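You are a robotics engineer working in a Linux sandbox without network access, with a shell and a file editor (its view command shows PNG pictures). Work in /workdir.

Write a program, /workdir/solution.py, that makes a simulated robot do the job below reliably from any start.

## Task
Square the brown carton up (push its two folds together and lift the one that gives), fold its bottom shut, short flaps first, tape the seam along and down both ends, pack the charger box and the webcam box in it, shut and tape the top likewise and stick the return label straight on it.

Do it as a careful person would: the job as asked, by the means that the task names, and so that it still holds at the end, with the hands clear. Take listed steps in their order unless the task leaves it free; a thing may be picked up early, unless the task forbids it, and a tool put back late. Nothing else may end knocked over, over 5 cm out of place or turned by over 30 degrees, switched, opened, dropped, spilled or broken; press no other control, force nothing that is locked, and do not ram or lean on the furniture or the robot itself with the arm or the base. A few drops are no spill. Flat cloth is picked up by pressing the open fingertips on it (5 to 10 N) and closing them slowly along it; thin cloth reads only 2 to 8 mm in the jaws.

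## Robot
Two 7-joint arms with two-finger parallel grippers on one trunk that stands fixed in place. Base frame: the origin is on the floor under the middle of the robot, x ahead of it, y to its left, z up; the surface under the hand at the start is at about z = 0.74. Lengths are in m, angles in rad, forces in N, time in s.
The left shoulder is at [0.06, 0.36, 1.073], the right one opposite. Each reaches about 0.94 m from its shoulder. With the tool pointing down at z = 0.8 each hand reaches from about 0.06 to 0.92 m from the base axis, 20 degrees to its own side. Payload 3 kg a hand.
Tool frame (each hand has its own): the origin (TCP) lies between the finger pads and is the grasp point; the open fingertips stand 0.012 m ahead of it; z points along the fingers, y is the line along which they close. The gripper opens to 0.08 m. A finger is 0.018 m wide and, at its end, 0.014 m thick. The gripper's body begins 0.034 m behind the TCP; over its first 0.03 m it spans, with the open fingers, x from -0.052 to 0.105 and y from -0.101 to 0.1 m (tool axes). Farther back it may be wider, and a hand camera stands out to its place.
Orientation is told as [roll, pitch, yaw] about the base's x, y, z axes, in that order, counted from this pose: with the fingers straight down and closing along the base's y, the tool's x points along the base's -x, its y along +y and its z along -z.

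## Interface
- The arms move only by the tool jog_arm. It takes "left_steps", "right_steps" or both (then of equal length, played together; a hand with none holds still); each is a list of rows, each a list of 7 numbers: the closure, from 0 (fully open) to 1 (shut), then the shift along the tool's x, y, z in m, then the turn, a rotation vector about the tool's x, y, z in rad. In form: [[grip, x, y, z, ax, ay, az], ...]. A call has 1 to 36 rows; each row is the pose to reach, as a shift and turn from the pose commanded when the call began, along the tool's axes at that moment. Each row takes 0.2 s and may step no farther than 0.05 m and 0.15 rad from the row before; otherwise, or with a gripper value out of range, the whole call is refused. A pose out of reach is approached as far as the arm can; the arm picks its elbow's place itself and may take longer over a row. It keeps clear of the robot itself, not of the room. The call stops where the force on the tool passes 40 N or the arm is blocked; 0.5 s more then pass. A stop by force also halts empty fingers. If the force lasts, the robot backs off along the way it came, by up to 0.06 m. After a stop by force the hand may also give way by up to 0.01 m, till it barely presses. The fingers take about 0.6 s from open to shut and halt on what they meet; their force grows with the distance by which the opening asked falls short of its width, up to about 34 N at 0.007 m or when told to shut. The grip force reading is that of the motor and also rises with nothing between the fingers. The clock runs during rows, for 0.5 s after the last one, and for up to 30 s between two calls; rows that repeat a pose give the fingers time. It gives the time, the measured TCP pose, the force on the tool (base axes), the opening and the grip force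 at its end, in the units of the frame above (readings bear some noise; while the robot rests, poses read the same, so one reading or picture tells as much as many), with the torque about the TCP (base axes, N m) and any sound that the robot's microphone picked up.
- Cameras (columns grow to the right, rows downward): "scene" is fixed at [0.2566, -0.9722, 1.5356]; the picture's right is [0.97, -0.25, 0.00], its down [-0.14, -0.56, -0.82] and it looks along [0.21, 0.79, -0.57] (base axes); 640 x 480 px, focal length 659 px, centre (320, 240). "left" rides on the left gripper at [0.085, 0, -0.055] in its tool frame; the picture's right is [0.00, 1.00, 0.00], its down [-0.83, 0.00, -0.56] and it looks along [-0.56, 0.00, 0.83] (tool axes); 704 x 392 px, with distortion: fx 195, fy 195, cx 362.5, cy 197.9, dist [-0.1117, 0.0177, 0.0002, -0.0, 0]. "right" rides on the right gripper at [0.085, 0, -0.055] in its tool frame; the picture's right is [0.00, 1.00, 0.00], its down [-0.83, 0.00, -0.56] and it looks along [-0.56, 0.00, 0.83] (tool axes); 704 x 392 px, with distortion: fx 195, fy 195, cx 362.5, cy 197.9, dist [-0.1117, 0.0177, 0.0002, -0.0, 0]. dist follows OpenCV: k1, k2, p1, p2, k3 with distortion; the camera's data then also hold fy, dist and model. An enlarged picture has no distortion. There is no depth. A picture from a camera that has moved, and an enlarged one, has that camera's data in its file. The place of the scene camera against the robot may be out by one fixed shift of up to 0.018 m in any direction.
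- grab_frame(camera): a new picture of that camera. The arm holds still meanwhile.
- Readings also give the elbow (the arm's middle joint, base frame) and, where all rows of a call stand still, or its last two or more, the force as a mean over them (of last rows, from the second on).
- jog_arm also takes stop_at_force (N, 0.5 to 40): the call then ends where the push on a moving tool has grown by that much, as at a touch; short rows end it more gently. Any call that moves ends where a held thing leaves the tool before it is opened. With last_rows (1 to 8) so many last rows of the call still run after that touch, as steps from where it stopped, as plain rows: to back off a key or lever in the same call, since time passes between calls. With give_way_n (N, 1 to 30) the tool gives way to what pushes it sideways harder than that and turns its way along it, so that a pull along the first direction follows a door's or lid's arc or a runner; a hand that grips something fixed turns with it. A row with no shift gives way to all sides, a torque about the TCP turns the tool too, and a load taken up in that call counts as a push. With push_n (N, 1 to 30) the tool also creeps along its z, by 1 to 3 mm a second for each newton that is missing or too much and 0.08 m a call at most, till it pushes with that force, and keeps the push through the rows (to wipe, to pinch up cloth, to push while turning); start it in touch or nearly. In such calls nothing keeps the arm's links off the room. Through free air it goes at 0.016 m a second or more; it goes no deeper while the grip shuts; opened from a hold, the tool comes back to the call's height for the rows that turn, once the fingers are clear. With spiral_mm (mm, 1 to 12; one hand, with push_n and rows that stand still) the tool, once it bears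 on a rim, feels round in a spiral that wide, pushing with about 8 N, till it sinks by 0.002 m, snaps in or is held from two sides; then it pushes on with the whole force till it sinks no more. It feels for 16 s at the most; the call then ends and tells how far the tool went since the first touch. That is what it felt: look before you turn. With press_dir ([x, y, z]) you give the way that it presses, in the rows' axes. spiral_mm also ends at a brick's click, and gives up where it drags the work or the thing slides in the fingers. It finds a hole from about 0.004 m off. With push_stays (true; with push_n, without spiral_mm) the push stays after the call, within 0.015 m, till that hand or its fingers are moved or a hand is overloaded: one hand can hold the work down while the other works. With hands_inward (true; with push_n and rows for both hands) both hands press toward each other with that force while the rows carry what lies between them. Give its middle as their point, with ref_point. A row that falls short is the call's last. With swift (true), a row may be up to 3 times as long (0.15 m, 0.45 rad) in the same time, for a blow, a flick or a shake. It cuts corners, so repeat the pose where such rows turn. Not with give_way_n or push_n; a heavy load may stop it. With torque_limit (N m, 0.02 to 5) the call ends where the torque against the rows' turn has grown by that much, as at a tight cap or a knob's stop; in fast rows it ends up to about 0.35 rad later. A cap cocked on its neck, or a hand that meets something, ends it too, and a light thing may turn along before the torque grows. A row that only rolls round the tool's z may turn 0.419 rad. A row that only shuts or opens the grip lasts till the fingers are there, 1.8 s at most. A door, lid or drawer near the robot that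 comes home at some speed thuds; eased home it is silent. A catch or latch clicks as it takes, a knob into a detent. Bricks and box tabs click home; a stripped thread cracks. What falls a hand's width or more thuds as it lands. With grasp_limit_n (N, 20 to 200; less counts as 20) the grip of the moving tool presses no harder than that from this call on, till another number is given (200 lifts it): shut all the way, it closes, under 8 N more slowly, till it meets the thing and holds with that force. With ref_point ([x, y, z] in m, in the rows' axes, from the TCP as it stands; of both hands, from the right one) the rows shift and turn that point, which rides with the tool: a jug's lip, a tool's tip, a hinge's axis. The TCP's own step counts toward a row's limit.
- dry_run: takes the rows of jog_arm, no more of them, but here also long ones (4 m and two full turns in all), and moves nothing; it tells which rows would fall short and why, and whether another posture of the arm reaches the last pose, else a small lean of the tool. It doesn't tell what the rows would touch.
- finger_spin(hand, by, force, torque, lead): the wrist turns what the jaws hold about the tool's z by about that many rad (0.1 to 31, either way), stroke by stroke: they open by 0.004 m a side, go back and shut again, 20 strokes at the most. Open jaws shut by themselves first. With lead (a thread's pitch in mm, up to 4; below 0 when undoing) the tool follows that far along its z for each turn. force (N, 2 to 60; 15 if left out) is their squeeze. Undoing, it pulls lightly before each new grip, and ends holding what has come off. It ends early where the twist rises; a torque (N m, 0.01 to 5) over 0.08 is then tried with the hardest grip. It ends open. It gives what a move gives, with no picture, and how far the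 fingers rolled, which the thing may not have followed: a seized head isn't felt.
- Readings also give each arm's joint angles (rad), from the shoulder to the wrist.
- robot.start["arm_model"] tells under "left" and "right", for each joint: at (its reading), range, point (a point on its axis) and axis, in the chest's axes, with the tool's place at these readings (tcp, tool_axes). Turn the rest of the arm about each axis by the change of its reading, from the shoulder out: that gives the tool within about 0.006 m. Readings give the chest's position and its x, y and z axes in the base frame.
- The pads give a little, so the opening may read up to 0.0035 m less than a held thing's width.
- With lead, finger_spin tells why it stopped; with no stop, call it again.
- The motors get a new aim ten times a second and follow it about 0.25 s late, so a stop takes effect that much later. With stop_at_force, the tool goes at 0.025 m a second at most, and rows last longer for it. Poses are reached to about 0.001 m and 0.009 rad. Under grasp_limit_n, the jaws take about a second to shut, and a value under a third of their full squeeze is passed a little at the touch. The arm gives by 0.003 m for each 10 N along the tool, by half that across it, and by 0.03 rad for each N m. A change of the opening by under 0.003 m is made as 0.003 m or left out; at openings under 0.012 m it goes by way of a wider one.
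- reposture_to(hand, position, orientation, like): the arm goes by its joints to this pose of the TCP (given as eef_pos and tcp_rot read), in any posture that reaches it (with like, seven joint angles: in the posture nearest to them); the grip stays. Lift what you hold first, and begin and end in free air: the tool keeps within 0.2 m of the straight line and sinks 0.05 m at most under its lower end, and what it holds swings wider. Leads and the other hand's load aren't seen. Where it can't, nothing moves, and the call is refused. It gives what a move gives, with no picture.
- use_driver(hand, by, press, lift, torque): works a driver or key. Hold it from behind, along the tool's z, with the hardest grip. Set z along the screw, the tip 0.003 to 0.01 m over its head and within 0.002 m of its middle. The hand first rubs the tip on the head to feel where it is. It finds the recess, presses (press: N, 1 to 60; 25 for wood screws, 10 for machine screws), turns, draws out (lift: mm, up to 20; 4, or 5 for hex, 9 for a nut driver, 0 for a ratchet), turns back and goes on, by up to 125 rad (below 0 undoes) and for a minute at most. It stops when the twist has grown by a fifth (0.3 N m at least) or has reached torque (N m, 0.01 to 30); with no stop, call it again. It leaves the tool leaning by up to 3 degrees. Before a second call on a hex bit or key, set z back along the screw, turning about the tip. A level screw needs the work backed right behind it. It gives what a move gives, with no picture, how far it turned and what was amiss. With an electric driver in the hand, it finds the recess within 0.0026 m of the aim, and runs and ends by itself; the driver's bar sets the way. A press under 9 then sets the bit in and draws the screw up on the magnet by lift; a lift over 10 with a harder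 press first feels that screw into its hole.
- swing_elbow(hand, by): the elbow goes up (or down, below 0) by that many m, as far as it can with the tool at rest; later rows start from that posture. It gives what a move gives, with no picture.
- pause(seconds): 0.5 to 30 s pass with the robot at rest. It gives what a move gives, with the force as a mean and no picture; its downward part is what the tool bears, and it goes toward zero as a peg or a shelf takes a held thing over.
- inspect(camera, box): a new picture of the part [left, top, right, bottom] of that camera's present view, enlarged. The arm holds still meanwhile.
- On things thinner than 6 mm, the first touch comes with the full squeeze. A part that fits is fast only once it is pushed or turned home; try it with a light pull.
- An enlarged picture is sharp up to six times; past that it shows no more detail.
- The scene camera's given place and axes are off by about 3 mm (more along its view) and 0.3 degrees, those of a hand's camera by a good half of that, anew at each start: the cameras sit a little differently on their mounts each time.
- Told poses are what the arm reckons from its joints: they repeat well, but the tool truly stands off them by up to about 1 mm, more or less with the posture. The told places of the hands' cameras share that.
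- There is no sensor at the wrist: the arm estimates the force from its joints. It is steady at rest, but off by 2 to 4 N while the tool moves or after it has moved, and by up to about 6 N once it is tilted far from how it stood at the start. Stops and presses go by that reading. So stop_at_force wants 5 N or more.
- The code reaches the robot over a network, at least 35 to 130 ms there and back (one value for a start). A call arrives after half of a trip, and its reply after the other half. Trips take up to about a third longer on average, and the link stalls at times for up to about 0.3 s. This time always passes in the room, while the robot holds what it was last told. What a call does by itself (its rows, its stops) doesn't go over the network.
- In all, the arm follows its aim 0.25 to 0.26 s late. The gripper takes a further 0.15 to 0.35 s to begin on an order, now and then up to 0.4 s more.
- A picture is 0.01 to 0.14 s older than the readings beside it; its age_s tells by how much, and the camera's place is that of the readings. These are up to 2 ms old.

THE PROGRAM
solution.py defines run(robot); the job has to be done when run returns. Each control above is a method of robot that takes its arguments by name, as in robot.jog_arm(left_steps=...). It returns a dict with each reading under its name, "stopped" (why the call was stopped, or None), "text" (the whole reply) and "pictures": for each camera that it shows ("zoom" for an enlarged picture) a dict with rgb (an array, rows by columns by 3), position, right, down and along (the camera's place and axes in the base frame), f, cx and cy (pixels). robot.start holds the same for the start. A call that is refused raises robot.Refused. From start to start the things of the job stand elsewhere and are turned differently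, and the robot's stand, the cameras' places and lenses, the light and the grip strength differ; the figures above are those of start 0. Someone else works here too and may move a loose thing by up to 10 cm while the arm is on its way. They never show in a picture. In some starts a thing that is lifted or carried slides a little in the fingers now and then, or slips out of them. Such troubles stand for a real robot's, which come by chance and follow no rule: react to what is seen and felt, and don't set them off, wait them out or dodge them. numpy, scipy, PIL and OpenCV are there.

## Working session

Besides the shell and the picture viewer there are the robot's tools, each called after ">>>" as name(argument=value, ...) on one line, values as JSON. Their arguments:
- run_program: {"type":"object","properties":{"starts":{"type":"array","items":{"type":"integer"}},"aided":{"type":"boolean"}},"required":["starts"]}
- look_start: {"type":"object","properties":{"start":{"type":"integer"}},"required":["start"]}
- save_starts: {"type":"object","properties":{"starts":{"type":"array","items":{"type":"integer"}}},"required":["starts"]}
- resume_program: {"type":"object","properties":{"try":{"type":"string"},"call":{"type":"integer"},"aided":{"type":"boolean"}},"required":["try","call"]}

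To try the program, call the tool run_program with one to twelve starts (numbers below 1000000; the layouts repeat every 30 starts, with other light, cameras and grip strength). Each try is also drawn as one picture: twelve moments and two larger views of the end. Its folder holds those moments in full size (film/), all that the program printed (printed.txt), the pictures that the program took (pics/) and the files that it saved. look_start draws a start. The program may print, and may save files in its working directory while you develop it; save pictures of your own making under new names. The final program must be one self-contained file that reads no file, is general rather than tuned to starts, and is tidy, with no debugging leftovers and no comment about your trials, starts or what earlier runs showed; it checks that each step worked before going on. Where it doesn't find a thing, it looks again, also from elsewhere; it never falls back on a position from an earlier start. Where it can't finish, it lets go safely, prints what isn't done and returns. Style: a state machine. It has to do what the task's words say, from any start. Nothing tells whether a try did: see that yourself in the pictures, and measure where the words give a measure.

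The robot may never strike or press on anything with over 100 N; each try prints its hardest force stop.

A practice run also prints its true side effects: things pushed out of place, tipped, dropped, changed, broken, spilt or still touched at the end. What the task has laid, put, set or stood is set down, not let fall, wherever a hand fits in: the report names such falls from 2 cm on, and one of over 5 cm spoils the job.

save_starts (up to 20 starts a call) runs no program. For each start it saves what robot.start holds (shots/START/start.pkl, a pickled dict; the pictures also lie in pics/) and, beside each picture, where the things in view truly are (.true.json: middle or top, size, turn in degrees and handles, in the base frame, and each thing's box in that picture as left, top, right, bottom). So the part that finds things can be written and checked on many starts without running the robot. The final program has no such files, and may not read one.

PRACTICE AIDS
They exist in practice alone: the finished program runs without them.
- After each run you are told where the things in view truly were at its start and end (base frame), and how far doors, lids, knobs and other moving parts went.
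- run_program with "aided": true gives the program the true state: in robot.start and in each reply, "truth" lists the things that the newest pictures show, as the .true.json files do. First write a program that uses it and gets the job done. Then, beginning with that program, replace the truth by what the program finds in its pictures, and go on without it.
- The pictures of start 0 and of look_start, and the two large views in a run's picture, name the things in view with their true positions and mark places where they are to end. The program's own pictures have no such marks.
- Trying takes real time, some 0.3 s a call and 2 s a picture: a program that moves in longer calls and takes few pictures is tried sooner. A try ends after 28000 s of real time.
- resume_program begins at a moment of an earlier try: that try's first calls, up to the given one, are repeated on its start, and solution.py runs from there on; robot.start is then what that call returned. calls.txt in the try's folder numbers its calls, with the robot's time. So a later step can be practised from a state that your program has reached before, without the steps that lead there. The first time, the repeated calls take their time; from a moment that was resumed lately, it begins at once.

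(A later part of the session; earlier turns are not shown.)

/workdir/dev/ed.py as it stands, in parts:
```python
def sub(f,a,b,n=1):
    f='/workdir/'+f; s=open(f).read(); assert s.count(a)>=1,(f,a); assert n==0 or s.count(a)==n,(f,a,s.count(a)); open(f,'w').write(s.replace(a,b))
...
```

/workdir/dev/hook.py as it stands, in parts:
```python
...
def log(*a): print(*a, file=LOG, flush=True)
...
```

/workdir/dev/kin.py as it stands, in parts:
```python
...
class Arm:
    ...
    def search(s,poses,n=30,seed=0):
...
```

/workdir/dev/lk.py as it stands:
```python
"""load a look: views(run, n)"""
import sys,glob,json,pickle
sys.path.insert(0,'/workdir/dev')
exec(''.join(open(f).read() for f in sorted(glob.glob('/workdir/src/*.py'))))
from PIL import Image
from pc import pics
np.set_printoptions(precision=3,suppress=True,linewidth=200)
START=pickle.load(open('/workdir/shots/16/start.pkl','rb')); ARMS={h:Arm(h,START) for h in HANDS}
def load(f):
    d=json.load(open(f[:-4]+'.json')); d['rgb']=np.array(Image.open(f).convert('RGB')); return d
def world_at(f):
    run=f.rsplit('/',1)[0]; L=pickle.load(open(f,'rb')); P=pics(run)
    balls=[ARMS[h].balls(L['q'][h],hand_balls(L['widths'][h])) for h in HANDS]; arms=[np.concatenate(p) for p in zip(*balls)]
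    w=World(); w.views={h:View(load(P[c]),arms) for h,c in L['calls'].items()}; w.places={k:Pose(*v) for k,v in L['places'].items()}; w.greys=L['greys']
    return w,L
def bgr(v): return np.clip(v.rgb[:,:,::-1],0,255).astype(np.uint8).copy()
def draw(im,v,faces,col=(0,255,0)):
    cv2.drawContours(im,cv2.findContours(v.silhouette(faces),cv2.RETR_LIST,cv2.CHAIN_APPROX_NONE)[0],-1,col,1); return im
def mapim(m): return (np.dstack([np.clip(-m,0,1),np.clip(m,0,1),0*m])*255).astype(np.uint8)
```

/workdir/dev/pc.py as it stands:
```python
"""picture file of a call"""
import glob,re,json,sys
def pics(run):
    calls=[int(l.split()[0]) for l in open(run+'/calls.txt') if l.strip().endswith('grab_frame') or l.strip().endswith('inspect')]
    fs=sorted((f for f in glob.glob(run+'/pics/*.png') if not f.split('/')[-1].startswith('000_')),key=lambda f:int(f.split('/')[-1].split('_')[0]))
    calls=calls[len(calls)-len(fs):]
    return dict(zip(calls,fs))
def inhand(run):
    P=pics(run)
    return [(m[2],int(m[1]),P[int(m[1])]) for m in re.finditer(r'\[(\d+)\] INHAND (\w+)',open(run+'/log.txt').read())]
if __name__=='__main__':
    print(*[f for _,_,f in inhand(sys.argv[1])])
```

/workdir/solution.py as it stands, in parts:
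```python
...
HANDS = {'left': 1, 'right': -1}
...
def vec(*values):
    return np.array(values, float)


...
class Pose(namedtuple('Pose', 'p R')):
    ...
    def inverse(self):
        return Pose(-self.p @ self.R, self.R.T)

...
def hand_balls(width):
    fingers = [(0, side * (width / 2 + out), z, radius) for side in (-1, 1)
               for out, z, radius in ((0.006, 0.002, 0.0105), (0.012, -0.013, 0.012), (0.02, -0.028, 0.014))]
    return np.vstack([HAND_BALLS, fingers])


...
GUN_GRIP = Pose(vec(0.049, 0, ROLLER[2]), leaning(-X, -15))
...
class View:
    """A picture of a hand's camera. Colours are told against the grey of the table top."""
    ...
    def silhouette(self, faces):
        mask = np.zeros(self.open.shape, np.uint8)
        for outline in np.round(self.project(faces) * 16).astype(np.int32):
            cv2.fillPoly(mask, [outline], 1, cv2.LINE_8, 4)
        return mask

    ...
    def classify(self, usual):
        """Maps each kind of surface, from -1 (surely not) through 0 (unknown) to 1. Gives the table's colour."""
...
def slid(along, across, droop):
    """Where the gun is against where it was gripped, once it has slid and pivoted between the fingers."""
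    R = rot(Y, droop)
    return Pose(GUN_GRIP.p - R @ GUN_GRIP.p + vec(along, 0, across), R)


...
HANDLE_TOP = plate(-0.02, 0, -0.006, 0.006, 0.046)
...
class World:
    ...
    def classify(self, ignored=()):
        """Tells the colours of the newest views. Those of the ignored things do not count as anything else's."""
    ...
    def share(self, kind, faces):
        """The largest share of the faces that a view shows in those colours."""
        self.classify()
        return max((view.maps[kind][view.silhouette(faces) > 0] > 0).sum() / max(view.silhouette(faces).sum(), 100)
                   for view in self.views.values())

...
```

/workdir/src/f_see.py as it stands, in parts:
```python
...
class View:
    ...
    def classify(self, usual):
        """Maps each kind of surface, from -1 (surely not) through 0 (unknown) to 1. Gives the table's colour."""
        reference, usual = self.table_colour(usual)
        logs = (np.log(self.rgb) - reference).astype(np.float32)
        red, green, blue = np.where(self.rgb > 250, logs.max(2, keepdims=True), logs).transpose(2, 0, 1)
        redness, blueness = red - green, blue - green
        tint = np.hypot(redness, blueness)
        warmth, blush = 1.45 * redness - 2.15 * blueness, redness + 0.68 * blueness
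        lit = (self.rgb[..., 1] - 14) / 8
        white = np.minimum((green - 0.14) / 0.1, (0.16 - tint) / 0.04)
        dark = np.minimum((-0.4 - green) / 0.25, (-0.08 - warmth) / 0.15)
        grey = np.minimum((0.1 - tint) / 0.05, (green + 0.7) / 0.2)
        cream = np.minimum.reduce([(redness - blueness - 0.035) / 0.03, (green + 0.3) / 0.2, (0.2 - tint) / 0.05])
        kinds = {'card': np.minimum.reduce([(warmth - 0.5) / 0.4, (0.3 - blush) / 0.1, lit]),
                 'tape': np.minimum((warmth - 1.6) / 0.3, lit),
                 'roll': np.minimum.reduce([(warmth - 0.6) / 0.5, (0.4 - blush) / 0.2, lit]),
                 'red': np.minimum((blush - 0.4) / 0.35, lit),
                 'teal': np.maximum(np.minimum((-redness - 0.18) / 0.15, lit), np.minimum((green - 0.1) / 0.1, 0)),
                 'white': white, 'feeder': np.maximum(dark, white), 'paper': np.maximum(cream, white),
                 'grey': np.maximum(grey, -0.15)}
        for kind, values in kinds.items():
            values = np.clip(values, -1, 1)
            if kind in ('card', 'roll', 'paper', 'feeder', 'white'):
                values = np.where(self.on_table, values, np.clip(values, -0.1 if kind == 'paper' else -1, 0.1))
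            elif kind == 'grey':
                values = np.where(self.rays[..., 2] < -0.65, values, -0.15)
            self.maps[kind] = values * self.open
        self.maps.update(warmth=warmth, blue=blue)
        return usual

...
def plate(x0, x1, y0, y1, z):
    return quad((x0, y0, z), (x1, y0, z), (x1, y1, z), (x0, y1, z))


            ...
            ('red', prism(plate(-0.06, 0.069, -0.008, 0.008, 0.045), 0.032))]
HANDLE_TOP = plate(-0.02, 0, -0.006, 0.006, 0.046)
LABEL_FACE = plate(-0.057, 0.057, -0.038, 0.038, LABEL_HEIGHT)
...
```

```bash
cd /workdir; grep -H "held gun" runs/*/log.txt | awk '{$1=$1};1' | sed 's/runs\///; s/\/log.txt//' | python -c "
import sys,re
rows=[]
for l in sys.stdin:
    m=re.search(r'm=([\d.]+) roller \[(.*?)\] c \[(.*?)\] h \[(.*?)\]',l)
    if not m: continue
    r=[float(x) for x in m.group(2).split()]; h=[float(x) for x in m.group(4).split()]
    if abs(r[2])>4 or abs(r[0])>5 or abs(r[1])>4: print(l.strip()[:150])
"; for r in 070_start80 071_start80 072_start80 073_start80 074_start82; do echo $r; cut -c1-150 runs/$r/printed.txt | head -8; done; grep -n "def locate_held_gun" -A26 src/f_see.py
```

```text
064_start34: [189] held gun m=0.77 roller [ 1. 0. -8.] c [93. 18. 27.] h [ 1. 0. 32.] true c [92. 17. 26.] h [-2. 0. 32.]
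067_start37: [169] held gun m=0.81 roller [ -2. 0. -12.] c [90. 18. 25.] h [-2. 0. 30.] true c [88. 17. 26.] h [-6. 0. 32.]
067_start37: [486] held gun m=0.81 roller [ -2. 0. -11.] c [90. 18. 26.] h [-2. 0. 31.] true c [88. 17. 27.] h [-5. 1. 32.]
067_start45: [189] held gun m=0.79 roller [ 0. 0. -8.] c [92. 18. 28.] h [ 1. 0. 33.] true c [92. 18. 27.] h [-2. 0. 32.]
067_start45: [483] held gun m=0.80 roller [ 0. 0. -8.] c [93. 18. 28.] h [ 1. 0. 32.] true c [92. 18. 27.] h [-1. 0. 31.]
069_start41: [509] held gun m=0.79 roller [-6. 0. -1.] c [86. 18. 29.] h [-6. 0. 30.] true c [89. 17. 29.] h [-4. 0. 30.]
070_start79: [174] held gun m=0.77 roller [ 4. -0. -8.] c [96. 18. 27.] h [ 4. 0. 32.]
070_start79: [475] held gun m=0.76 roller [ 6. 0. -9.] c [98. 18. 26.] h [ 6. 0. 31.]
070_start80: [173] held gun m=0.78 roller [ 2. 0. -10.] c [94. 18. 26.] h [ 2. 0. 30.]
070_start82: [173] held gun m=0.77 roller [ -1. 0. -12.] c [92. 18. 25.] h [-0. 0. 30.]
070_start82: [461] held gun m=0.79 roller [ 0. -0. -7.] c [92. 18. 27.] h [ 0. 0. 30.]
070_start84: [189] held gun m=0.79 roller [-1. 0. -7.] c [91. 18. 29.] h [-1. 0. 33.]
070_start84: [495] held gun m=0.79 roller [ -0. -0. -10.] c [92. 18. 27.] h [ 0. 0. 32.]
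076_start300021: [472] held gun m=0.74 roller [-7. 0. -1.] c [85. 18. 28.] h [-7. 0. 28.]
076_start300022: [463] held gun m=0.80 roller [-2. 0. -7.] c [90. 18. 29.] h [-2. 0. 33.]
076_start300024: [501] held gun m=0.73 roller [-1. 0. -7.] c [92. 18. 28.] h [-0. 0. 32.]
076_start300025: [466] held gun m=0.77 roller [ -1. 0. -11.] c [91. 18. 26.] h [-1. 0. 32.]
076_start300026: [458] held gun m=0.77 roller [ 1. 0. -8.] c [93. 18. 28.] h [ 1. 0. 33.]
076_start300027: [192] held gun m=0.77 roller [ 0. 0. -12.] c [92. 18. 24.] h [ 1. 0. 29.]
076_start300027: [493] held gun m=0.76 roller [ 1. 0. -11.] c [93. 18. 25.] h [ 2. 0. 30.]
076_start300027: [511] held gun m=0.77 roller [ 2. 0. -10.] c [94. 18. 25.] h [ 2. 0. 29.]
076_start300027: [548] held gun m=0.78 roller [ 1. 0. -11.] c [94. 18. 25.] h [ 2. 0. 30.]
076_start300027: [586] held gun m=0.77 roller [ 2. -0. -10.] c [94. 18. 25.] h [ 2. 0. 29.]
079_start420004: [466] held gun m=0.80 roller [ 0. 0. -6.] c [92. 18. 28.] h [ 0. 0. 31.]
079_start420009: [487] held gun m=0.81 roller [ -3. 0. -10.] c [89. 18. 25.] h [-3. 0. 29.]
079_start420012: [181] held gun m=0.76 roller [ 0. 0. -11.] c [92. 18. 25.] h [ 1. 0. 29.]
079_start420012: [504] held gun m=0.75 roller [ 0. 0. -11.] c [93. 18. 25.] h [ 1. 0. 29.]
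083_start600008: [173] held gun m=0.77 roller [ -0. 0. -10.] c [92. 18. 25.] h [-0. 0. 29.]
083_start600010: [160] held gun m=0.75 roller [ 4. 0. -11.] c [96. 18. 25.] h [ 4. 0. 30.]
083_start600010: [493] held gun m=0.78 roller [ 2. 0. -11.] c [94. 18. 26.] h [ 2. 0. 31.]
083_start600011: [163] held gun m=0.76 roller [ -2. 0. -11.] c [90. 18. 25.] h [-2. 0. 29.]
083_start600011: [473] held gun m=0.76 roller [ -3. 0. -12.] c [89. 18. 25.] h [-3. 0. 30.]
083_start600014: [169] held gun m=0.80 roller [-0. 0. -8.] c [92. 18. 25.] h [-0. 0. 27.]
083_start600014: [494] held gun m=0.80 roller [ 1. 0. -5.] c [93. 18. 26.] h [ 1. 0. 26.]
083_start600018: [180] held gun m=0.77 roller [ 1. 0. -10.] c [93. 18. 27.] h [ 2. 0. 32.]
083_start600026: [174] held gun m=0.75 roller [ 4. 0. -10.] c [96. 18. 27.] h [ 4. 0. 31.]
083_start600026: [505] held gun m=0.77 roller [ 6. 0. -8.] c [98. 18. 27.] h [ 6. 0. 32.]
087_start720013: [161] held gun m=0.77 roller [ 5. 0. -12.] c [97. 18. 25.] h [ 5. 0. 30.]
087_start720013: [468] held gun m=0.75 roller [ 6. 0. -9.] c [98. 18. 26.] h [ 6. 0. 29.]
087_start720021: [169] held gun m=0.78 roller [ 3. 0. -6.] c [95. 18. 27.] h [ 3. 0. 31.]
087_start720022: [181] held gun m=0.79 roller [ 4. 0. -12.] c [96. 18. 26.] h [ 4. 0. 31.]
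087_start720022: [485] held gun m=0.79 roller [ 3. 0. -11.] c [95. 18. 26.] h [ 3. 0. 31.]
087_start720024: [180] held gun m=0.77 roller [ -1. 0. -11.] c [91. 18. 26.] h [-1. 0. 32.]
087_start720024: [498] held gun m=0.76 roller [ -5. 0. -10.] c [87. 18. 27.] h [-5. 0. 32.]
070_start80
469 STOP stopped (right hand): the held thing left the tool; the commanded pose
check_grip: a change of posture was stopped: stopped (right hand): the held thing left the tool; the commanded pose is now the measured one
@ 469 479 not seen tape gun 0.0
488 not seen tape gun 0.0
495 not seen tape gun 0.0
502 not seen tape gun 0.0
take_gun: the tape gun was not found
@ 502 512 not seen tape gun 0.0
071_start80
start 812.8 [ 0.48  -0.514  0.909] 0.0217 26.0 ([0.514, -0.501, 0.867], -5.0, 19) []
repose left [0.401 0.469 1.17 ] -> [0.551 0.14  1.207] turn 0.94 [-0.094 -0.653 -0.169  2.419 -0.105  1.37  -0.206] [ 0.448 -0.135 -0.035  1.898  0.02
after 815.7 [ 0.48  -0.514  0.909] 0.0217 25.9 ([0.514, -0.501, 0.867], -5.0, 19) []
repose left [0.551 0.141 1.207] -> [ 0.374 -0.278  1.16 ] turn 0.97 [ 0.419 -0.138 -0.009  1.901  0.03   1.288 -0.532] [ 0.989  0.383  0.099  1.376  0
after 818.2 [ 0.48  -0.514  0.909] 0.0217 26.4 ([0.514, -0.501, 0.867], -5.0, 19) []
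repose right [ 0.48  -0.514  0.909] -> [ 0.4   -0.633  0.857] turn 0.66 [-2.089  0.813  1.566  2.609 -1.3    0.71   0.574] [-1.595  0.31   1.021  2.47
472 STOP stopped (right hand): the held thing left the tool; the commanded pose
after 819.6 [ 0.447 -0.54   0.848] 0.0 21.3 ([0.44, -0.513, 0.769], -51.0, 0) []
072_start80
mv 799.3 [ 0.478 -0.518  0.909] 0.0 20.1 ([0.455, -0.496, 0.769], [[0.36, -0.501, 0.769]], -7.0, 0) [ 1.3  3.3 -1.5] [-0.39, 0.11, -0.09]
mv 801.1 [ 0.478 -0.518  0.909] 0.056 0.1 ([0.455, -0.496, 0.769], [[0.36, -0.501, 0.769]], -7.0, 0) [ 1.2  3.3 -1.4] [-0.37, 0.1, -0.09]
mv 803.1 [ 0.423 -0.508  0.819] 0.056 0.0 ([0.455, -0.496, 0.769], [[0.36, -0.501, 0.769]], -7.0, 0) [0.6 0.8 0.1] [-0.05, 0.09, 0.12]
mv 805.8 [ 0.41  -0.507  0.769] 0.056 0.1 ([0.455, -0.496, 0.769], [[0.36, -0.501, 0.769]], -7.0, 0) [1.6 0.7 0.3] [-0.06, 0.14, 0.18]
mv 807.7 [ 0.41  -0.508  0.769] 0.022 25.8 ([0.455, -0.494, 0.769], [[0.36, -0.503, 0.769]], -5.0, 0) [ 2.  -0.3  0.9] [-0.03, 0.16, 0.16]
mv 809.5 [ 0.422 -0.509  0.819] 0.0217 26.1 ([0.46, -0.495, 0.786], [[0.366, -0.505, 0.798]], -5.0, 8) [-1.5  2.7 -5.7] [-0.53, -0.25, 0.01]
mv 810.9 [ 0.48  -0.514  0.909] 0.0217 26.0 ([0.513, -0.5, 0.868], [[0.423, -0.509, 0.898]], -5.0, 19) [-1.2  1.3 -6.3] [-0.29, -0.04, 0.11]
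end 475 take_gun 15s
073_start80
0a 807.3 [ 0.411 -0.508  0.769] 0.022 ([0.455, -0.494, 0.769], [[0.36, -0.503, 0.769]], -5.0, 0)
0b 809.5 [ 0.422 -0.508  0.819] 0.022 ([0.466, -0.495, 0.818], [[0.372, -0.504, 0.821]], -5.0, 2)
0c 811.0 [ 0.48  -0.513  0.909] 0.022 ([0.524, -0.5, 0.908], [[0.43, -0.509, 0.911]], -5.0, 2)
0d 818.6 [ 0.48  -0.514  0.909] 0.056 ([0.455, -0.494, 0.769], [[0.36, -0.503, 0.769]], -5.0, 0)
1a 828.4 [ 0.41  -0.508  0.769] 0.022 ([0.454, -0.493, 0.769], [[0.36, -0.505, 0.769]], -3.0, 0)
1b 830.4 [ 0.422 -0.509  0.819] 0.022 ([0.466, -0.493, 0.819], [[0.372, -0.506, 0.82]], -3.0, 1)
1c 832.0 [ 0.48  -0.511  0.909] 0.022 ([0.524, -0.496, 0.909], [[0.43, -0.509, 0.91]], -3.0, 1)
1d 839.6 [ 0.48  -0.511  0.909] 0.056 ([0.455, -0.493, 0.769], [[0.36, -0.506, 0.769]], -3.0, 0)
074_start82
598 None carton moved [ -1. -77.] 0.84
a [0.466, -0.355, 0.792] ([0.407, -0.38, 0.917], 24) [ 0.386 -0.449  0.98 ] [ 1.2  1.7 -0.3] [-1.9 -1.  -1. ] 0.0
b [0.468, -0.354, 0.792] ([0.418, -0.347, 0.86], 0) [ 0.386 -0.45   0.98 ] [-0.8  1.3  2.7] [-1.4 -1.2 -1.4] 0.0
c [0.468, -0.354, 0.792] ([0.418, -0.347, 0.86], 0) [ 0.408 -0.378  0.887] [-0.4  0.8  2.1] [-1.2 -1.  -0.9] 0.0
None
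d [0.468, -0.354, 0.792] ([0.418, -0.347, 0.86], 0) [ 0.409 -0.378  0.86 ] [0.1 1.1 1.2] [-1.5 -0.6  6.1] 0.0
end 619 None 38s
243:def locate_held_gun(view, gripped):
244-    """How the gun has slid from the pose in which it was gripped, and the share of its shape that has its colours."""
245-    spread = vec(0.006, 0.003, 8)
246-
247-    def cost(values):
248-        pose = gripped @ slid(*values)
249-        return 30 * ((values / spread) ** 2).sum() - sum(view.evidence(kind, pose @ faces) for kind, faces in HELD_GUN)
250-    values = min((vec(0, 0, droop) for droop in range(-6, 19, 2)), key=cost)
251-    for shrink in (0.5, 0.2, 0.1):
252-        values = climb(cost, values, shrink * spread)
253-    inside = np.concatenate([view.maps[kind][(view.silhouette(gripped @ slid(*values) @ faces) > 0) & view.open]
254-                             for kind, faces in HELD_GUN])
255-    return slid(*values), (inside > 0).sum() / max(len(inside), 500)
256-
257-
258-def locate_held_label(view, tool):
259-    """How many degrees the label is turned between the fingers, and how clearly its bright edges stand out."""
260-    length, half = 2 * LABEL_HALF[0], LABEL_HALF[1]
261-    edges = vec(*[((x, 0, length), Z) for x in np.linspace(-0.85, 0.85, 16) * half],
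262-                *[((side * half, 0, z), side * X) for z in np.linspace(0.55, 0.95, 8) * length for side in (-1, 1)])
263-    pairs = edges[:, 0] + np.multiply.outer((-0.003, 0.003), edges[:, 1])
264-
265-    def cost(values):
266-        inside, outside = view.sample('blue', tool @ Pose(values[1:], rot(Y, values[0])) @ pairs)
267-        return 0.01 * ((values[1:] / 0.01) ** 2).sum() - np.tanh((inside - outside) / 0.4).mean()
268-    values = min((vec(twist, x, 0, z) for twist in range(-24, 25, 2) for x in (-0.004, 0, 0.004)
269-                  for z in (-0.004, 0, 0.004, 0.008)), key=cost)
```

```bash
cd /workdir; ls runs/072_start80/pics runs/073_start80/pics runs/071_start80/pics | tail -40 | tr '\n' ' '; ls runs/072_start80 runs/073_start80 | tr '\n' ' '; tail -12 runs/072_start80/calls.txt | cut -c1-120
```

```text
511_scene.json 511_scene.png 512_right.json 512_right.png 516_scene.json 516_scene.png 517_right.json 517_right.png 519_scene.json 519_scene.png 520_right.json 520_right.png 522_scene.json 522_scene.png 523_right.json 523_right.png 528_scene.json 528_scene.png 529_right.json 529_right.png 534_scene.json 534_scene.png 535_right.json 535_right.png 539_scene.json 539_scene.png 540_right.json 540_right.png 542_scene.json 542_scene.png 543_right.json 543_right.png 545_scene.json 545_scene.png 546_right.json 546_right.png 551_scene.json 551_scene.png 552_right.json 552_right.png runs/072_start80: calls.txt film film.png log.txt look_464.pkl pics printed.txt r.jpg solution.py spy_464_tap.jpg st_448_take_gun.pkl  runs/073_start80: calls.txt film film.png log.txt look_462.pkl look_485.pkl pics printed.txt r_0a.png r_0b.png r_0c.png r_0d.png r_1a.png r_1b.png r_1c.png r_1d.png solution.py spy_462_tap.jpg spy_485_tap.jpg 464 801.4 s grab_frame
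465 803.1 s jog_arm
466 803.2 s grab_frame
467 805.8 s jog_arm
468 805.9 s grab_frame
469 807.7 s jog_arm
470 807.7 s grab_frame
471 809.5 s jog_arm
472 809.6 s grab_frame
473 810.9 s jog_arm
474 811.0 s grab_frame
475 811.1 s grab_frame
```

```bash
cd /workdir; cat > dev/x_pic.py <<'E'
def run(robot):
    from PIL import Image
    import json, pickle
    r=robot.grab_frame(camera='right')
    pickle.dump({k:v for k,v in r.items()}, open('slid.pkl','wb'))
E
cp solution.py /tmp/solution_dev_keep.py; cp dev/x_pic.py solution.py; sed -n 1,200p dev/hook.py | head -150
```

```text
# ================= dev hook
import pickle, time, traceback, base64
np.set_printoptions(precision=3, suppress=True, linewidth=200)
LOG = open('log.txt', 'w')
def log(*a): print(*a, file=LOG, flush=True)
N = [RESUME['call'] if RESUME else 0]
def short_truth(rep):
    T = {t['name'].replace('brown carton ', '').replace('brown carton', 'front'): t for t in rep.get('truth') or []}
    return T
def carton_truth(T):
    f = T.get('front'); b = T.get('back wall')
    ang = ' '.join(f"{''.join(w[0] for w in k.split())}={t['now']:.0f}" for k, t in sorted(T.items()) if 'now' in t)
    mid = (np.array(f['centre']) + b['centre']) / 2 if f and b else None
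    return f"mid {mid} front {f and (f['centre'], f['yaw'], f['tilt'])} {ang}"
_call = Rig.call
def call(self, control, **a):
    rep = _call(self, control, **a); RIG[0] = self
    N[0] += 1
    if control in ('jog_arm', 'pause', 'reposture_to'):
        R = self.readings
        log(f"  [{N[0]}] {control[:3]} {'L' * ('left_steps' in a)}{'R' * ('right_steps' in a)}{a.get('hand', '')} FL{R['left_wrist_force']} FR{R['right_wrist_force']} w {R['left_width']} {R['right_width']}",
            rep.get('heard') or '', rep['stopped'] or '', *[k for k in rep if 'leant' in k or 'short' in k])
        if rep['stopped'] and 'stop_at_force' not in a or any('leant' in k for k in rep): print(N[0], 'STOP', str(rep['stopped'])[:70], *[k for k in rep if 'leant' in k])
    return rep
Rig.call = call
_look = Job.look
def look(self, hands=HANDS, **k):
    if TRUTH: self.rig.picture('scene')
    n0 = N[0]; _look(self, hands, **k); w = self.world; hands = list(w.views)
    pickle.dump(dict(calls={h: n0 + 1 + i for i, h in enumerate(hands)}, q=self.rig.postures, widths={h: self.rig.width(h) for h in HANDS}, places={k: tuple(v) for k, v in w.places.items()},
                     greys=w.greys, state=CUR[0], upright=self.upright, carton=w.shapes['carton'].extras, truth=self.rig.readings.get('truth')), open(f'look_{n0 + 1:03d}.pkl', 'wb'))
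    if TRUTH: log(f'  [{n0 + 1}] truth', carton_truth(short_truth(self.rig.readings)))
Job.look = look
_locate = locate
def locate(views, shape, area, expected=None):
    s = _locate(views, shape, area, expected); LAST[0] = s
    return s
LAST = [None]; CUR = [None]
_sight = World.sight
def sight(self, name, shape, expected):
    s = _sight(self, name, shape, expected); old = self.places.get(name)
    if s.place is not None:
        d = old and old.inverse() @ s.place
        log(f'  [{N[0]}] spy {name} m={s.match:.2f} {s.place.p[:2]} {s.place.yaw:.1f} ex={np.round(s.extras)}', f'moved {np.round(d.p[:2] * 1e3)} {d.yaw:.1f}' if old else '')
        ims = []
        for v in self.views.values():
            im = np.clip(v.rgb[:, :, ::-1], 0, 255).astype(np.uint8).copy()
            if name != 'table':
                for k, f in shape.parts(*s.extras):
                    cv2.drawContours(im, cv2.findContours(v.silhouette(s.place @ f), cv2.RETR_LIST, cv2.CHAIN_APPROX_NONE)[0], -1, (0, 255, 0), 1)
            ims.append(im)
        if CUR[0] != 'survey' or s.match < 0.6: cv2.imwrite(f'spy_{N[0]:03d}_{name[:3]}.jpg', np.hstack(ims))
        if d and np.linalg.norm(d.p) > 0.02 and s.match > 0.55: CUR[0] in ('check_box', 'check_square') or print(N[0], CUR[0], name, 'moved', np.round(d.p[:2] * 1e3), round(s.match, 2))
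    else: log(f'  [{N[0]}] spy {name} nothing')
    if s.match < LEAST_MATCH.get(name, 0.55) and CUR[0] != 'check_box': print(N[0], 'not seen', name, round(float(s.match), 2))
    return s
World.sight = sight
_grasp = Job.grasp_gun
def grasp_gun(self):
    r = _grasp(self); log('  grip force', self.rig.readings['right_grip_force'], self.rig.width('right')); return r
Job.grasp_gun = grasp_gun
_lhg = locate_held_gun
def locate_held_gun(view, gripped):
    s, m = _lhg(view, gripped); g = [t for t in RIG[0].readings.get('truth') or [] if 'gun' in t['name']]
    f = lambda v: np.round(v * 1e3)
    log(f'  [{N[0]}] held gun m={m:.2f} roller', f(s @ ROLLER - ROLLER), 'c', f(s @ vec(.092, .018, .029)), 'h', f(s @ vec(0, 0, .029)),
        *(['true c', f(gripped.inverse() @ vec(*g[0]['centre'])), 'h', f(gripped.inverse() @ vec(*g[0]['handles'][0]))] if g else []))
    im = np.clip(view.rgb[:, :, ::-1], 0, 255).astype(np.uint8).copy()
    for k, fa in HELD_GUN: cv2.drawContours(im, cv2.findContours(view.silhouette(gripped @ s @ fa), cv2.RETR_LIST, cv2.CHAIN_APPROX_NONE)[0], -1, (0, 255, 0), 1)
    cv2.imwrite(f'spy_{N[0]:03d}_gun.jpg', im)
    return s, m
RIG = [None]
_lhl = locate_held_label
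def locate_held_label(view, tool):
    r = _lhl(view, tool); log(f'  [{N[0]}] CHECK held label', np.round(r, 2)); return r
_entry = Planner.entry
def entry(self, hand, goal, scene):
    q = _entry(self, hand, goal, scene); a = self.arms[hand]
    if a.off_axis(goal) <= 0.075: log(f'  entry {hand} off {a.off_axis(goal):.3f} shift {a.pose(q).gap_to(a.pose(goal))[0]:.2f}')
    return q
Planner.entry = entry
def _logged(n):
    f = getattr(World, n)
    def g(self, *a):
        r = f(self, *a); log(f'  [{N[0]}] CHECK {n}', a[0] if a and isinstance(a[0], str) else '', r); return r
    setattr(World, n, g)
for _n in ('share', 'taped', 'label_on_lid', 'has_moved'): _logged(_n)
_cf = Job.can_follow
def can_follow(self, steps):
    r = _cf(self, steps)
    if not r: log('  CANNOT FOLLOW'); print(N[0], CUR[0], 'cannot follow')
    return r
Job.can_follow = can_follow
_gc = Job.get_clear
def get_clear(self):
    log(f'[{N[0]}] TROUBLE', traceback.format_exc().splitlines()[-1]); print('@', N[0], end=' '); return _gc(self)
Job.get_clear = get_clear
_roll = TapeStroke.roll
def roll(self, *way, **k):
    r = _roll(self, *way, **k); log('@', *(f'{v * 1000:.1f}' for v in way[-1][:2]), round(way[-1][2]), np.round(r[0][1:], 1), *r[1], *[f'w{self.rig.width("right") * 1e3:.1f}'] * (self.rig.width('right') > 0.02205)); return r
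TapeStroke.roll = roll
_repose = Rig.repose
def repose(self, hand, pose, like):
    ok = _repose(self, hand, pose, like)
    if not ok: log('  REFUSED', hand, pose.p, like)
    return ok
Rig.repose = repose
_approach = Job.approach
def approach(self, options, scene, *a):
    key, plan = self.best(options, scene, *a); log(f'  plan {str(key)[:90]} {plan.merit:.2f} {plan.why}')
    return _approach(self, options, scene, *a)
Job.approach = approach
_route = Planner.route
def route(self, *a):
    r = _route(self, *a); log(f'  route {r[0]:.2f}', [h for h, _ in r[1]]); return r
Planner.route = route
_pb = Job.places_by
def places_by(self, c, half, *a):
    t = time.time(); r = _pb(self, c, half, *a)
    if time.time() - t > 0.0 and sys._getframe(2).f_code.co_name != 'merits': log(f'  place[{sys._getframe(1).f_code.co_name}] {r[0]:.2f}', r[1] and (r[1].p[:2], round(r[1].yaw)), f'{time.time() - t:.1f}s')
    return r
import sys
Job.places_by = places_by
def wrap_state(name):
    f = getattr(Job, name)
    def g(self):
        CUR[0] = name; log(f'[{N[0]}] == {name} t={self.rig.readings["clock"]}')
        w = self.world; views, w.views = w.views, {}
        mem = dict(call=N[0], state=name, job={k: v for k, v in vars(self).items() if k not in ('rig', 'planner', 'world', 'fallback')}, closure=self.rig.closure, aim=self.rig.aim,
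                   world={k: v for k, v in vars(w).items() if k != 'shapes'}, carton=NAMES[id(w.shapes['carton'])][1])
        pickle.dump(plain(mem), open(f'st_{N[0]:03d}_{name}.pkl', 'wb')); w.views = views
        if name == UNTIL and (not RESUME or N[0] > RESUME['call']): return None
        return f(self)
    g.__name__ = name; g.__doc__ = f.__doc__; setattr(Job, name, g)
def plain(v):
    if isinstance(v, Pose): return ('POSE', v.p, v.R)
    if isinstance(v, dict): return {k: plain(x) for k, x in v.items()}
    return v
def unplain(v):
    if isinstance(v, tuple) and v and isinstance(v[0], str) and v[0] == 'POSE': return Pose(v[1], v[2])
    if isinstance(v, dict): return {k: unplain(x) for k, x in v.items()}
    return v
NAMES = {id(FLAT_CARTON): (0, 'FLAT_CARTON')}
def _named(f):
    def g(*a):
        s = f(*a); NAMES[id(s)] = (s, f'{f.__name__}{a!r}'.replace('np.float64', '')); return s
    return g
standing, lying = _named(standing), _named(lying)
```

>>> resume_program(try="runs/072_start80", call=472)

```text
start 80: the program ran to its end; ended at 810 s after 1 calls; force stops 0; side effects: tape gun is still touched; picture: runs/088_start80/film.png
truly, at the start (base frame, m): brown carton middle [0.388, -0.088, 0.742], turned -79.0 degrees; charger box middle [0.37, 0.134, 0.758], turned 10.0 degrees; brown carton inside top [0.344, -0.097, 0.818], turned -79.0 degrees; webcam box middle [0.526, 0.147, 0.76], turned -106.0 degrees; return label middle [0.664, 0.119, 0.815], turned -80.0 degrees; carton leaflet middle [0.709, -0.18, 0.882], turned -90.0 degrees; label feeder middle [0.689, 0.123, 0.777], turned -80.0 degrees; brown carton back top flap middle [0.505, -0.218, 0.751], turned to 0.0 degrees (shut 90.0, open 0.0); brown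 carton back wall middle [0.417, -0.235, 0.751], turned to 178.0 degrees (shut 90.0, open 0.0); red tape gun middle [0.453, -0.462, 0.769], turned -9.0 degrees; brown carton front top flap middle [0.475, -0.071, 0.742], turned to 0.0 degrees (shut 90.0, open 0.0); brown carton back bottom flap middle [0.33, -0.252, 0.751], turned to 0.0 degrees (shut 90.0, open 0.0); brown carton left top flap middle [0.465, -0.037, 0.748], turned to 0.0 degrees (shut 90.0, open 0.0); brown carton left wall middle [0.381, -0.054, 0.748], turned to 2.0 degrees (shut 90.0, open 0.0)
truly, at the end (base frame, m): brown carton middle [0.465, -0.245, 0.792], turned -108.0 degrees; charger box middle [0.393, -0.226, 0.761], turned -18.0 degrees; brown carton inside top [0.392, -0.222, 0.748], turned -108.0 degrees; webcam box middle [0.39, -0.229, 0.799], turned -17.0 degrees; return label middle [0.664, 0.119, 0.815], turned -80.0 degrees; red tape gun middle [0.46, -0.495, 0.786], turned -5.0 degrees; brown carton right wall middle [0.356, -0.331, 0.792], turned to 87.5 degrees (shut 90.0, open 0.0); brown carton right top flap middle [0.366, -0.294, 0.837], turned to 93.5 degrees (shut 90.0, open 0.0); brown carton right bottom flap middle [0.366, -0.294, 0.749], turned to 94.5 degrees (shut 90.0, open 0.0); brown carton front top flap middle [0.436, -0.236, 0.866], turned to 53.0 degrees (shut 90.0, open 0.0); brown carton front bottom flap middle [0.428, -0.234, 0.742], turned to 90.0 degrees (shut 90.0, open 0.0); brown carton back top flap middle [0.346, -0.213, 0.866], turned to 53.0 degrees (shut 90.0, open 0.0); brown carton back bottom flap middle [0.353, -0.216, 0.742], turned to 90.0 degrees (shut 90.0, open 0.0); brown carton back wall middle [0.317, -0.204, 0.792], turned to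 92.5 degrees (shut 90.0, open 0.0); brown carton left top flap middle [0.415, -0.155, 0.84], turned to 88.8 degrees (shut 90.0, open 0.0); brown carton left wall middle [0.425, -0.118, 0.792], turned to 87.5 degrees (shut 90.0, open 0.0)
truly, parts that move: brown carton back top flap turns from 90 (shut) to 0 (open) degrees: 0 at the start, -87.5 to 90.3 on the way, 53 at the end; brown carton back wall turns from 90 (shut) to 0 (open) degrees: 178 at the start, 45.3 to 178 on the way, 92.5 at the end; brown carton front top flap turns from 90 (shut) to 0 (open) degrees: 0 at the start, -87.8 to 90.3 on the way, 53 at the end; brown carton back bottom flap turns from 90 (shut) to 0 (open) degrees: 0 at the start, -1.6 to 90.5 on the way, 90 at the end; brown carton left top flap turns from 90 (shut) to 0 (open) degrees: 0 at the start, -0.1 to 144.5 on the way, 88.8 at the end; brown carton left wall turns from 90 (shut) to 0 (open) degrees: 2 at the start, 2 to 134.7 on the way, 87.5 at the end; brown carton left bottom flap turns from 90 (shut) to 0 (open) degrees: 0 at the start, 0 to 146 on the way, 89.7 at the end; brown carton front bottom flap turns from 90 (shut) to 0 (open) degrees: 0 at the start, -1.5 to 90.4 on the way, 90 at the end
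```

```bash
cd /workdir; cp /tmp/solution_dev_keep.py solution.py; ls runs/088_start80 | head; cat > /tmp/t1.py <<'E'
exec(open('/workdir/dev/lk.py').read())
import re
r=pickle.load(open('/workdir/runs/088_start80/slid.pkl','rb'))
def tool_of(v):  # tool pose from camera
    Rt=np.column_stack([[0,1,0],[-0.83,0,-0.56],[-0.56,0,0.83]]); U,_,Vt=np.linalg.svd(Rt); Rt=U@Vt
    return v.camera @ Pose(vec(0.085,0,-0.055),Rt).inverse()
w0,L=world_at('/workdir/runs/072_start80/look_464.pkl')
ims=[]
def show(w,name):
    v=w.views['right']; w.classify(); f=tool_of(v)@GUN_GRIP.inverse()@HANDLE_TOP
    m=v.silhouette(f)>0
    print(name, round(w.share('red',f),2), 'rgb pct', np.percentile(v.rgb[m],[10,50,90],axis=0).round().tolist())
    ims.append(np.hstack([draw(bgr(v),v,f),mapim(v.maps['red'])]))
q={h:np.array(r[h+'_joint angles']) for h in HANDS}
balls=[ARMS[h].balls(q[h],hand_balls(r[h+'_width'])) for h in HANDS]; arms=[np.concatenate(p) for p in zip(*balls)]
w0.views={'right':View(r['pictures']['right'],arms)}; show(w0,'slid')
for n in (183,272):
    w,L=world_at(f'/workdir/runs/087_start720009/look_{n}.pkl'); show(w,n)
cv2.imwrite('/tmp/m2.png',np.vstack(ims))
E
python /tmp/t1.py
```

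```text
calls.txt
film
film.png
pics
printed.txt
slid.pkl
solution.pyTraceback (most recent call last):
  File "/tmp/t1.py", line 14, in <module>
    q={h:np.array(r[h+'_joint angles']) for h in HANDS}
                  ~^^^^^^^^^^^^^^^^^^^
KeyError: 'left_joint angles'
```

View /tmp/m2.png

```text
The path /tmp/m2.png does not exist. Please provide a valid path.
```

```bash
cd /workdir; sed -i "s/^q={h:np.array(r\[h+'_joint angles'\]) for h in HANDS}/q=L['q']/; s/hand_balls(r\[h+'_width'\])/hand_balls(0.02)/" /tmp/t1.py; sed -i "s/^w0.views={'right':View(r\['pictures'\]\['right'\],arms)}/w0.views={'right':View(r['pictures']['right'],(arms[0][:1]+5,arms[1][:1]))}/" /tmp/t1.py; python /tmp/t1.py
```

```text
slid 0.0 rgb pct [[29.0, 23.0, 9.0], [46.0, 32.0, 22.0], [78.0, 56.0, 44.0]]
183 0.47 rgb pct [[99.0, 43.0, 36.0], [105.0, 47.0, 40.0], [111.0, 53.0, 45.0]]
272 0.08 rgb pct [[17.0, 3.0, 3.0], [74.0, 44.0, 38.0], [84.0, 54.0, 46.0]]
```

View /tmp/m2.png

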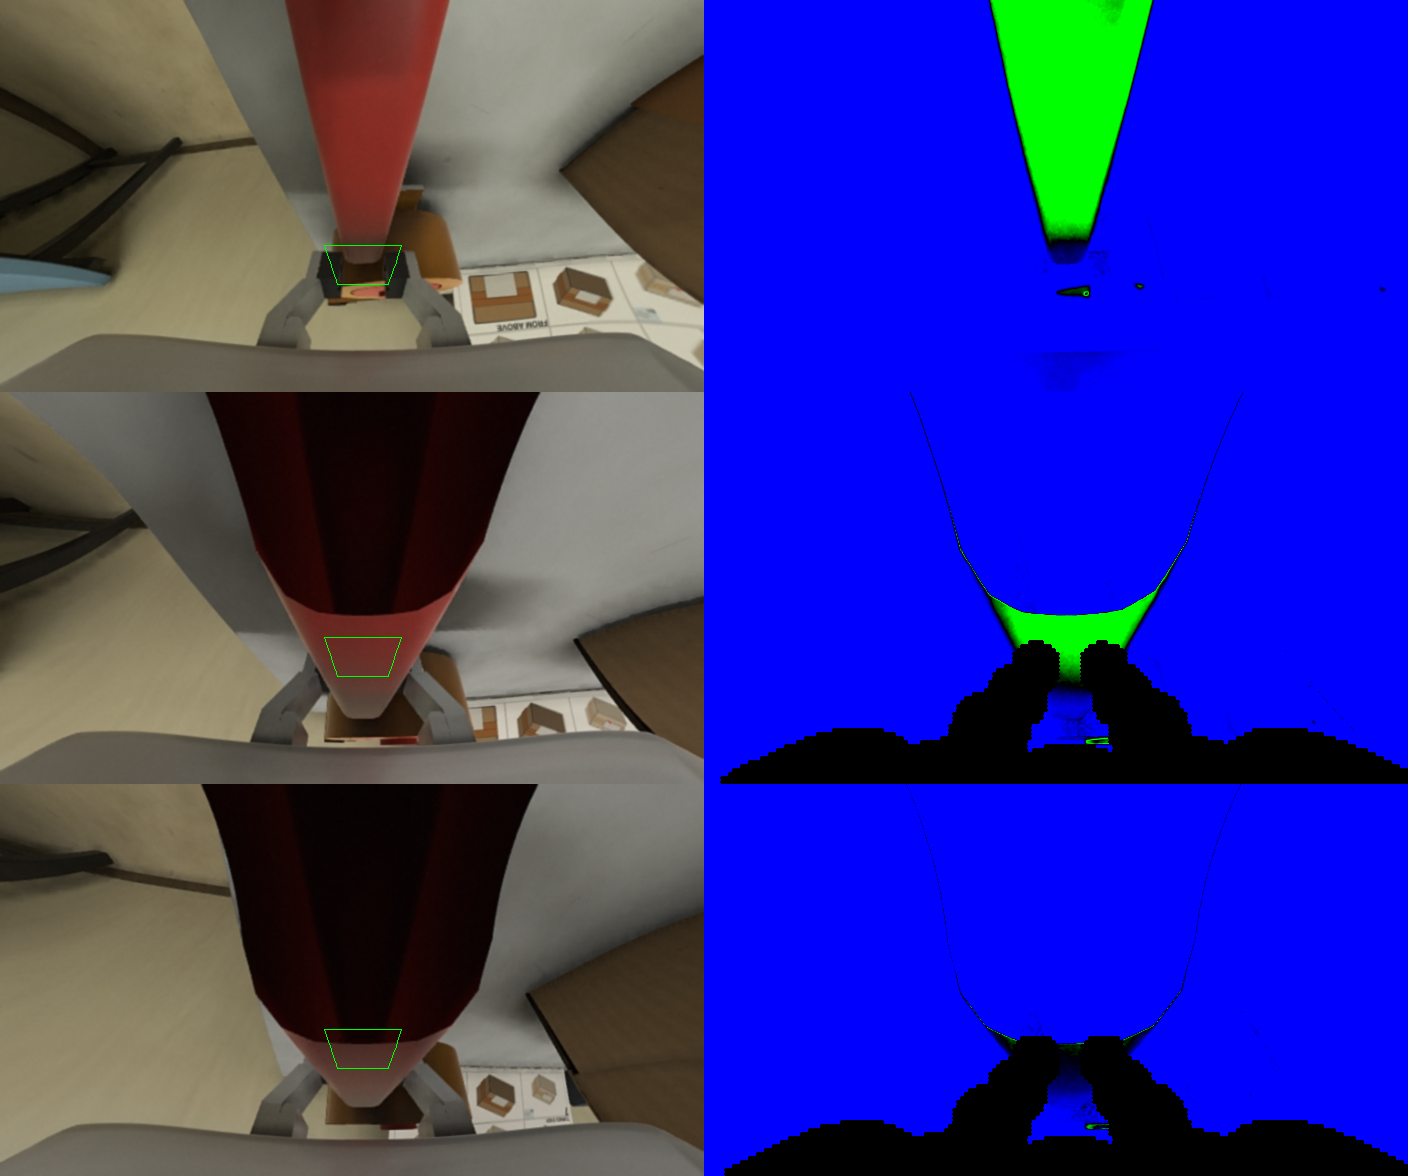

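```bash
cd /workdir; python - <<'E'
import sys; sys.path.insert(0,'dev')
from ed import *
sub('src/f_see.py',"""                 'red': np.minimum((blush - 0.4) / 0.35, lit),
""","""                 'red': np.minimum((blush - 0.4) / 0.35, lit), 'handle': np.maximum((blush - 0.4) / 0.35, -lit),
""")
sub('src/f_see.py',"HANDLE_TOP = plate(-0.02, 0, -0.006, 0.006, 0.046)","HANDLE_END = plate(-0.048, -0.03, -0.011, 0.011, 0.038)")
E
cat > /tmp/t1.py <<'E'
exec(open('/workdir/dev/lk.py').read())
import re
r=pickle.load(open('/workdir/runs/088_start80/slid.pkl','rb'))
def tool_of(v):
    Rt=np.column_stack([[0,1,0],[-0.83,0,-0.56],[-0.56,0,0.83]]); U,_,Vt=np.linalg.svd(Rt); Rt=U@Vt
    return v.camera @ Pose(vec(0.085,0,-0.055),Rt).inverse()
w0,L=world_at('/workdir/runs/072_start80/look_464.pkl')
ims=[]
def show(w,pic=False):
    v=w.views['right']; f=tool_of(v)@GUN_GRIP.inverse()@HANDLE_END
    s=w.share('handle',f)
    if pic: ims.append(np.hstack([draw(bgr(v),v,f),mapim(v.maps['handle'])]))
    return round(float(s),2)
w0.views={'right':View(r['pictures']['right'],(np.array([[5.,5,5]]),np.array([0.01])))}; print('slid',show(w0,1))
for n in (183,272):
    w,L=world_at(f'/workdir/runs/087_start720009/look_{n}.pkl'); print(n,show(w,1))
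cv2.imwrite('/tmp/m2.png',cv2.resize(np.vstack(ims),None,fx=.6,fy=.6))
for f in sorted(glob.glob('/workdir/runs/08[37]*/log.txt')+glob.glob('/workdir/runs/079*/log.txt')):
    ns=re.findall(r'\[(\d+)\] CHECK share red',open(f).read())
    print(f[-17:-8],[show(world_at(f[:-7]+f'look_{int(n):03d}.pkl')[0]) for n in ns[:6]],end='; ',flush=True)
E
python /tmp/t1.py
```

```text
slid 0.61
183 1.0
272 1.0
art420001 [1.0, 1.0, 1.0, 1.0, 1.0, 1.0]; art420002 [1.0, 1.0, 1.0, 1.0, 0.99, 0.99]; art420003 [1.0, 1.0, 1.0, 0.99, 0.98, 0.98]; art420004 [0.91, 0.9, 0.9, 0.91, 0.9, 0.9]; art420005 [1.0, 1.0, 1.0, 1.0, 1.0, 1.0]; art420009 [1.0, 1.0, 1.0, 1.0, 1.0, 1.0]; art420012 [0.96, 1.0, 1.0, 0.96, 0.95, 1.0]; art420017 [0.94, 0.94, 0.95, 0.93, 0.94, 0.95]; art420019 [0.95, 0.95, 0.95, 0.97, 0.96, 0.96]; art420023 [0.96, 0.96, 0.96, 0.97]; art420027 [0.89, 0.89, 0.9, 0.9, 0.91, 0.92]; art420029 [1.0, 1.0, 1.0, 1.0, 1.0, 1.0]; art600000 [1.0, 1.0, 1.0, 1.0, 1.0, 1.0]; art600006 [1.0, 1.0, 1.0, 1.0, 1.0, 1.0]; art600007 [0.93, 0.93, 0.94, 0.91, 0.92, 0.92]; art600008 [1.0, 1.0, 1.0, 1.0, 1.0, 1.0]; art600010 [0.96, 1.0, 1.0, 0.96, 0.97, 0.97]; art600011 [0.96, 0.96, 0.97, 0.97, 1.0, 1.0]; art600013 []; art600014 [1.0, 1.0, 1.0, 1.0, 1.0, 1.0]; art600015 [0.99, 0.99, 0.99, 0.98, 0.99, 0.99]; art600018 [0.95, 0.96, 1.0, 0.97, 0.97, 0.98]; art600023 [0.96, 0.97, 0.97, 0.95, 0.94, 0.95]; art600026 [1.0, 1.0, 1.0, 1.0, 1.0, 1.0]; art720003 [0.9, 0.91, 0.91, 0.91, 0.92, 0.92]; art720009 [1.0, 1.0, 1.0, 1.0, 1.0, 1.0]; art720012 [1.0, 1.0, 1.0, 1.0, 1.0, 1.0]; art720013 [0.96, 1.0, 1.0, 0.94, 1.0, 1.0]; art720016 [0.97, 0.96, 0.96, 0.96, 0.96, 0.97]; art720020 [1.0, 1.0, 1.0, 1.0, 1.0, 1.0]; art720021 [0.97, 1.0, 1.0, 1.0, 1.0, 1.0]; art720022 [1.0, 1.0, 1.0, 1.0, 1.0, 1.0]; art720024 [1.0,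 1.0, 1.0, 0.99, 1.0, 1.0]; art720025 [0.96, 0.97, 0.98, 0.94, 0.95, 0.96]; art720028 [1.0, 1.0, 1.0, 1.0, 1.0, 1.0]; art720029 [1.0, 1.0, 1.0, 1.0, 1.0, 1.0]; 
```

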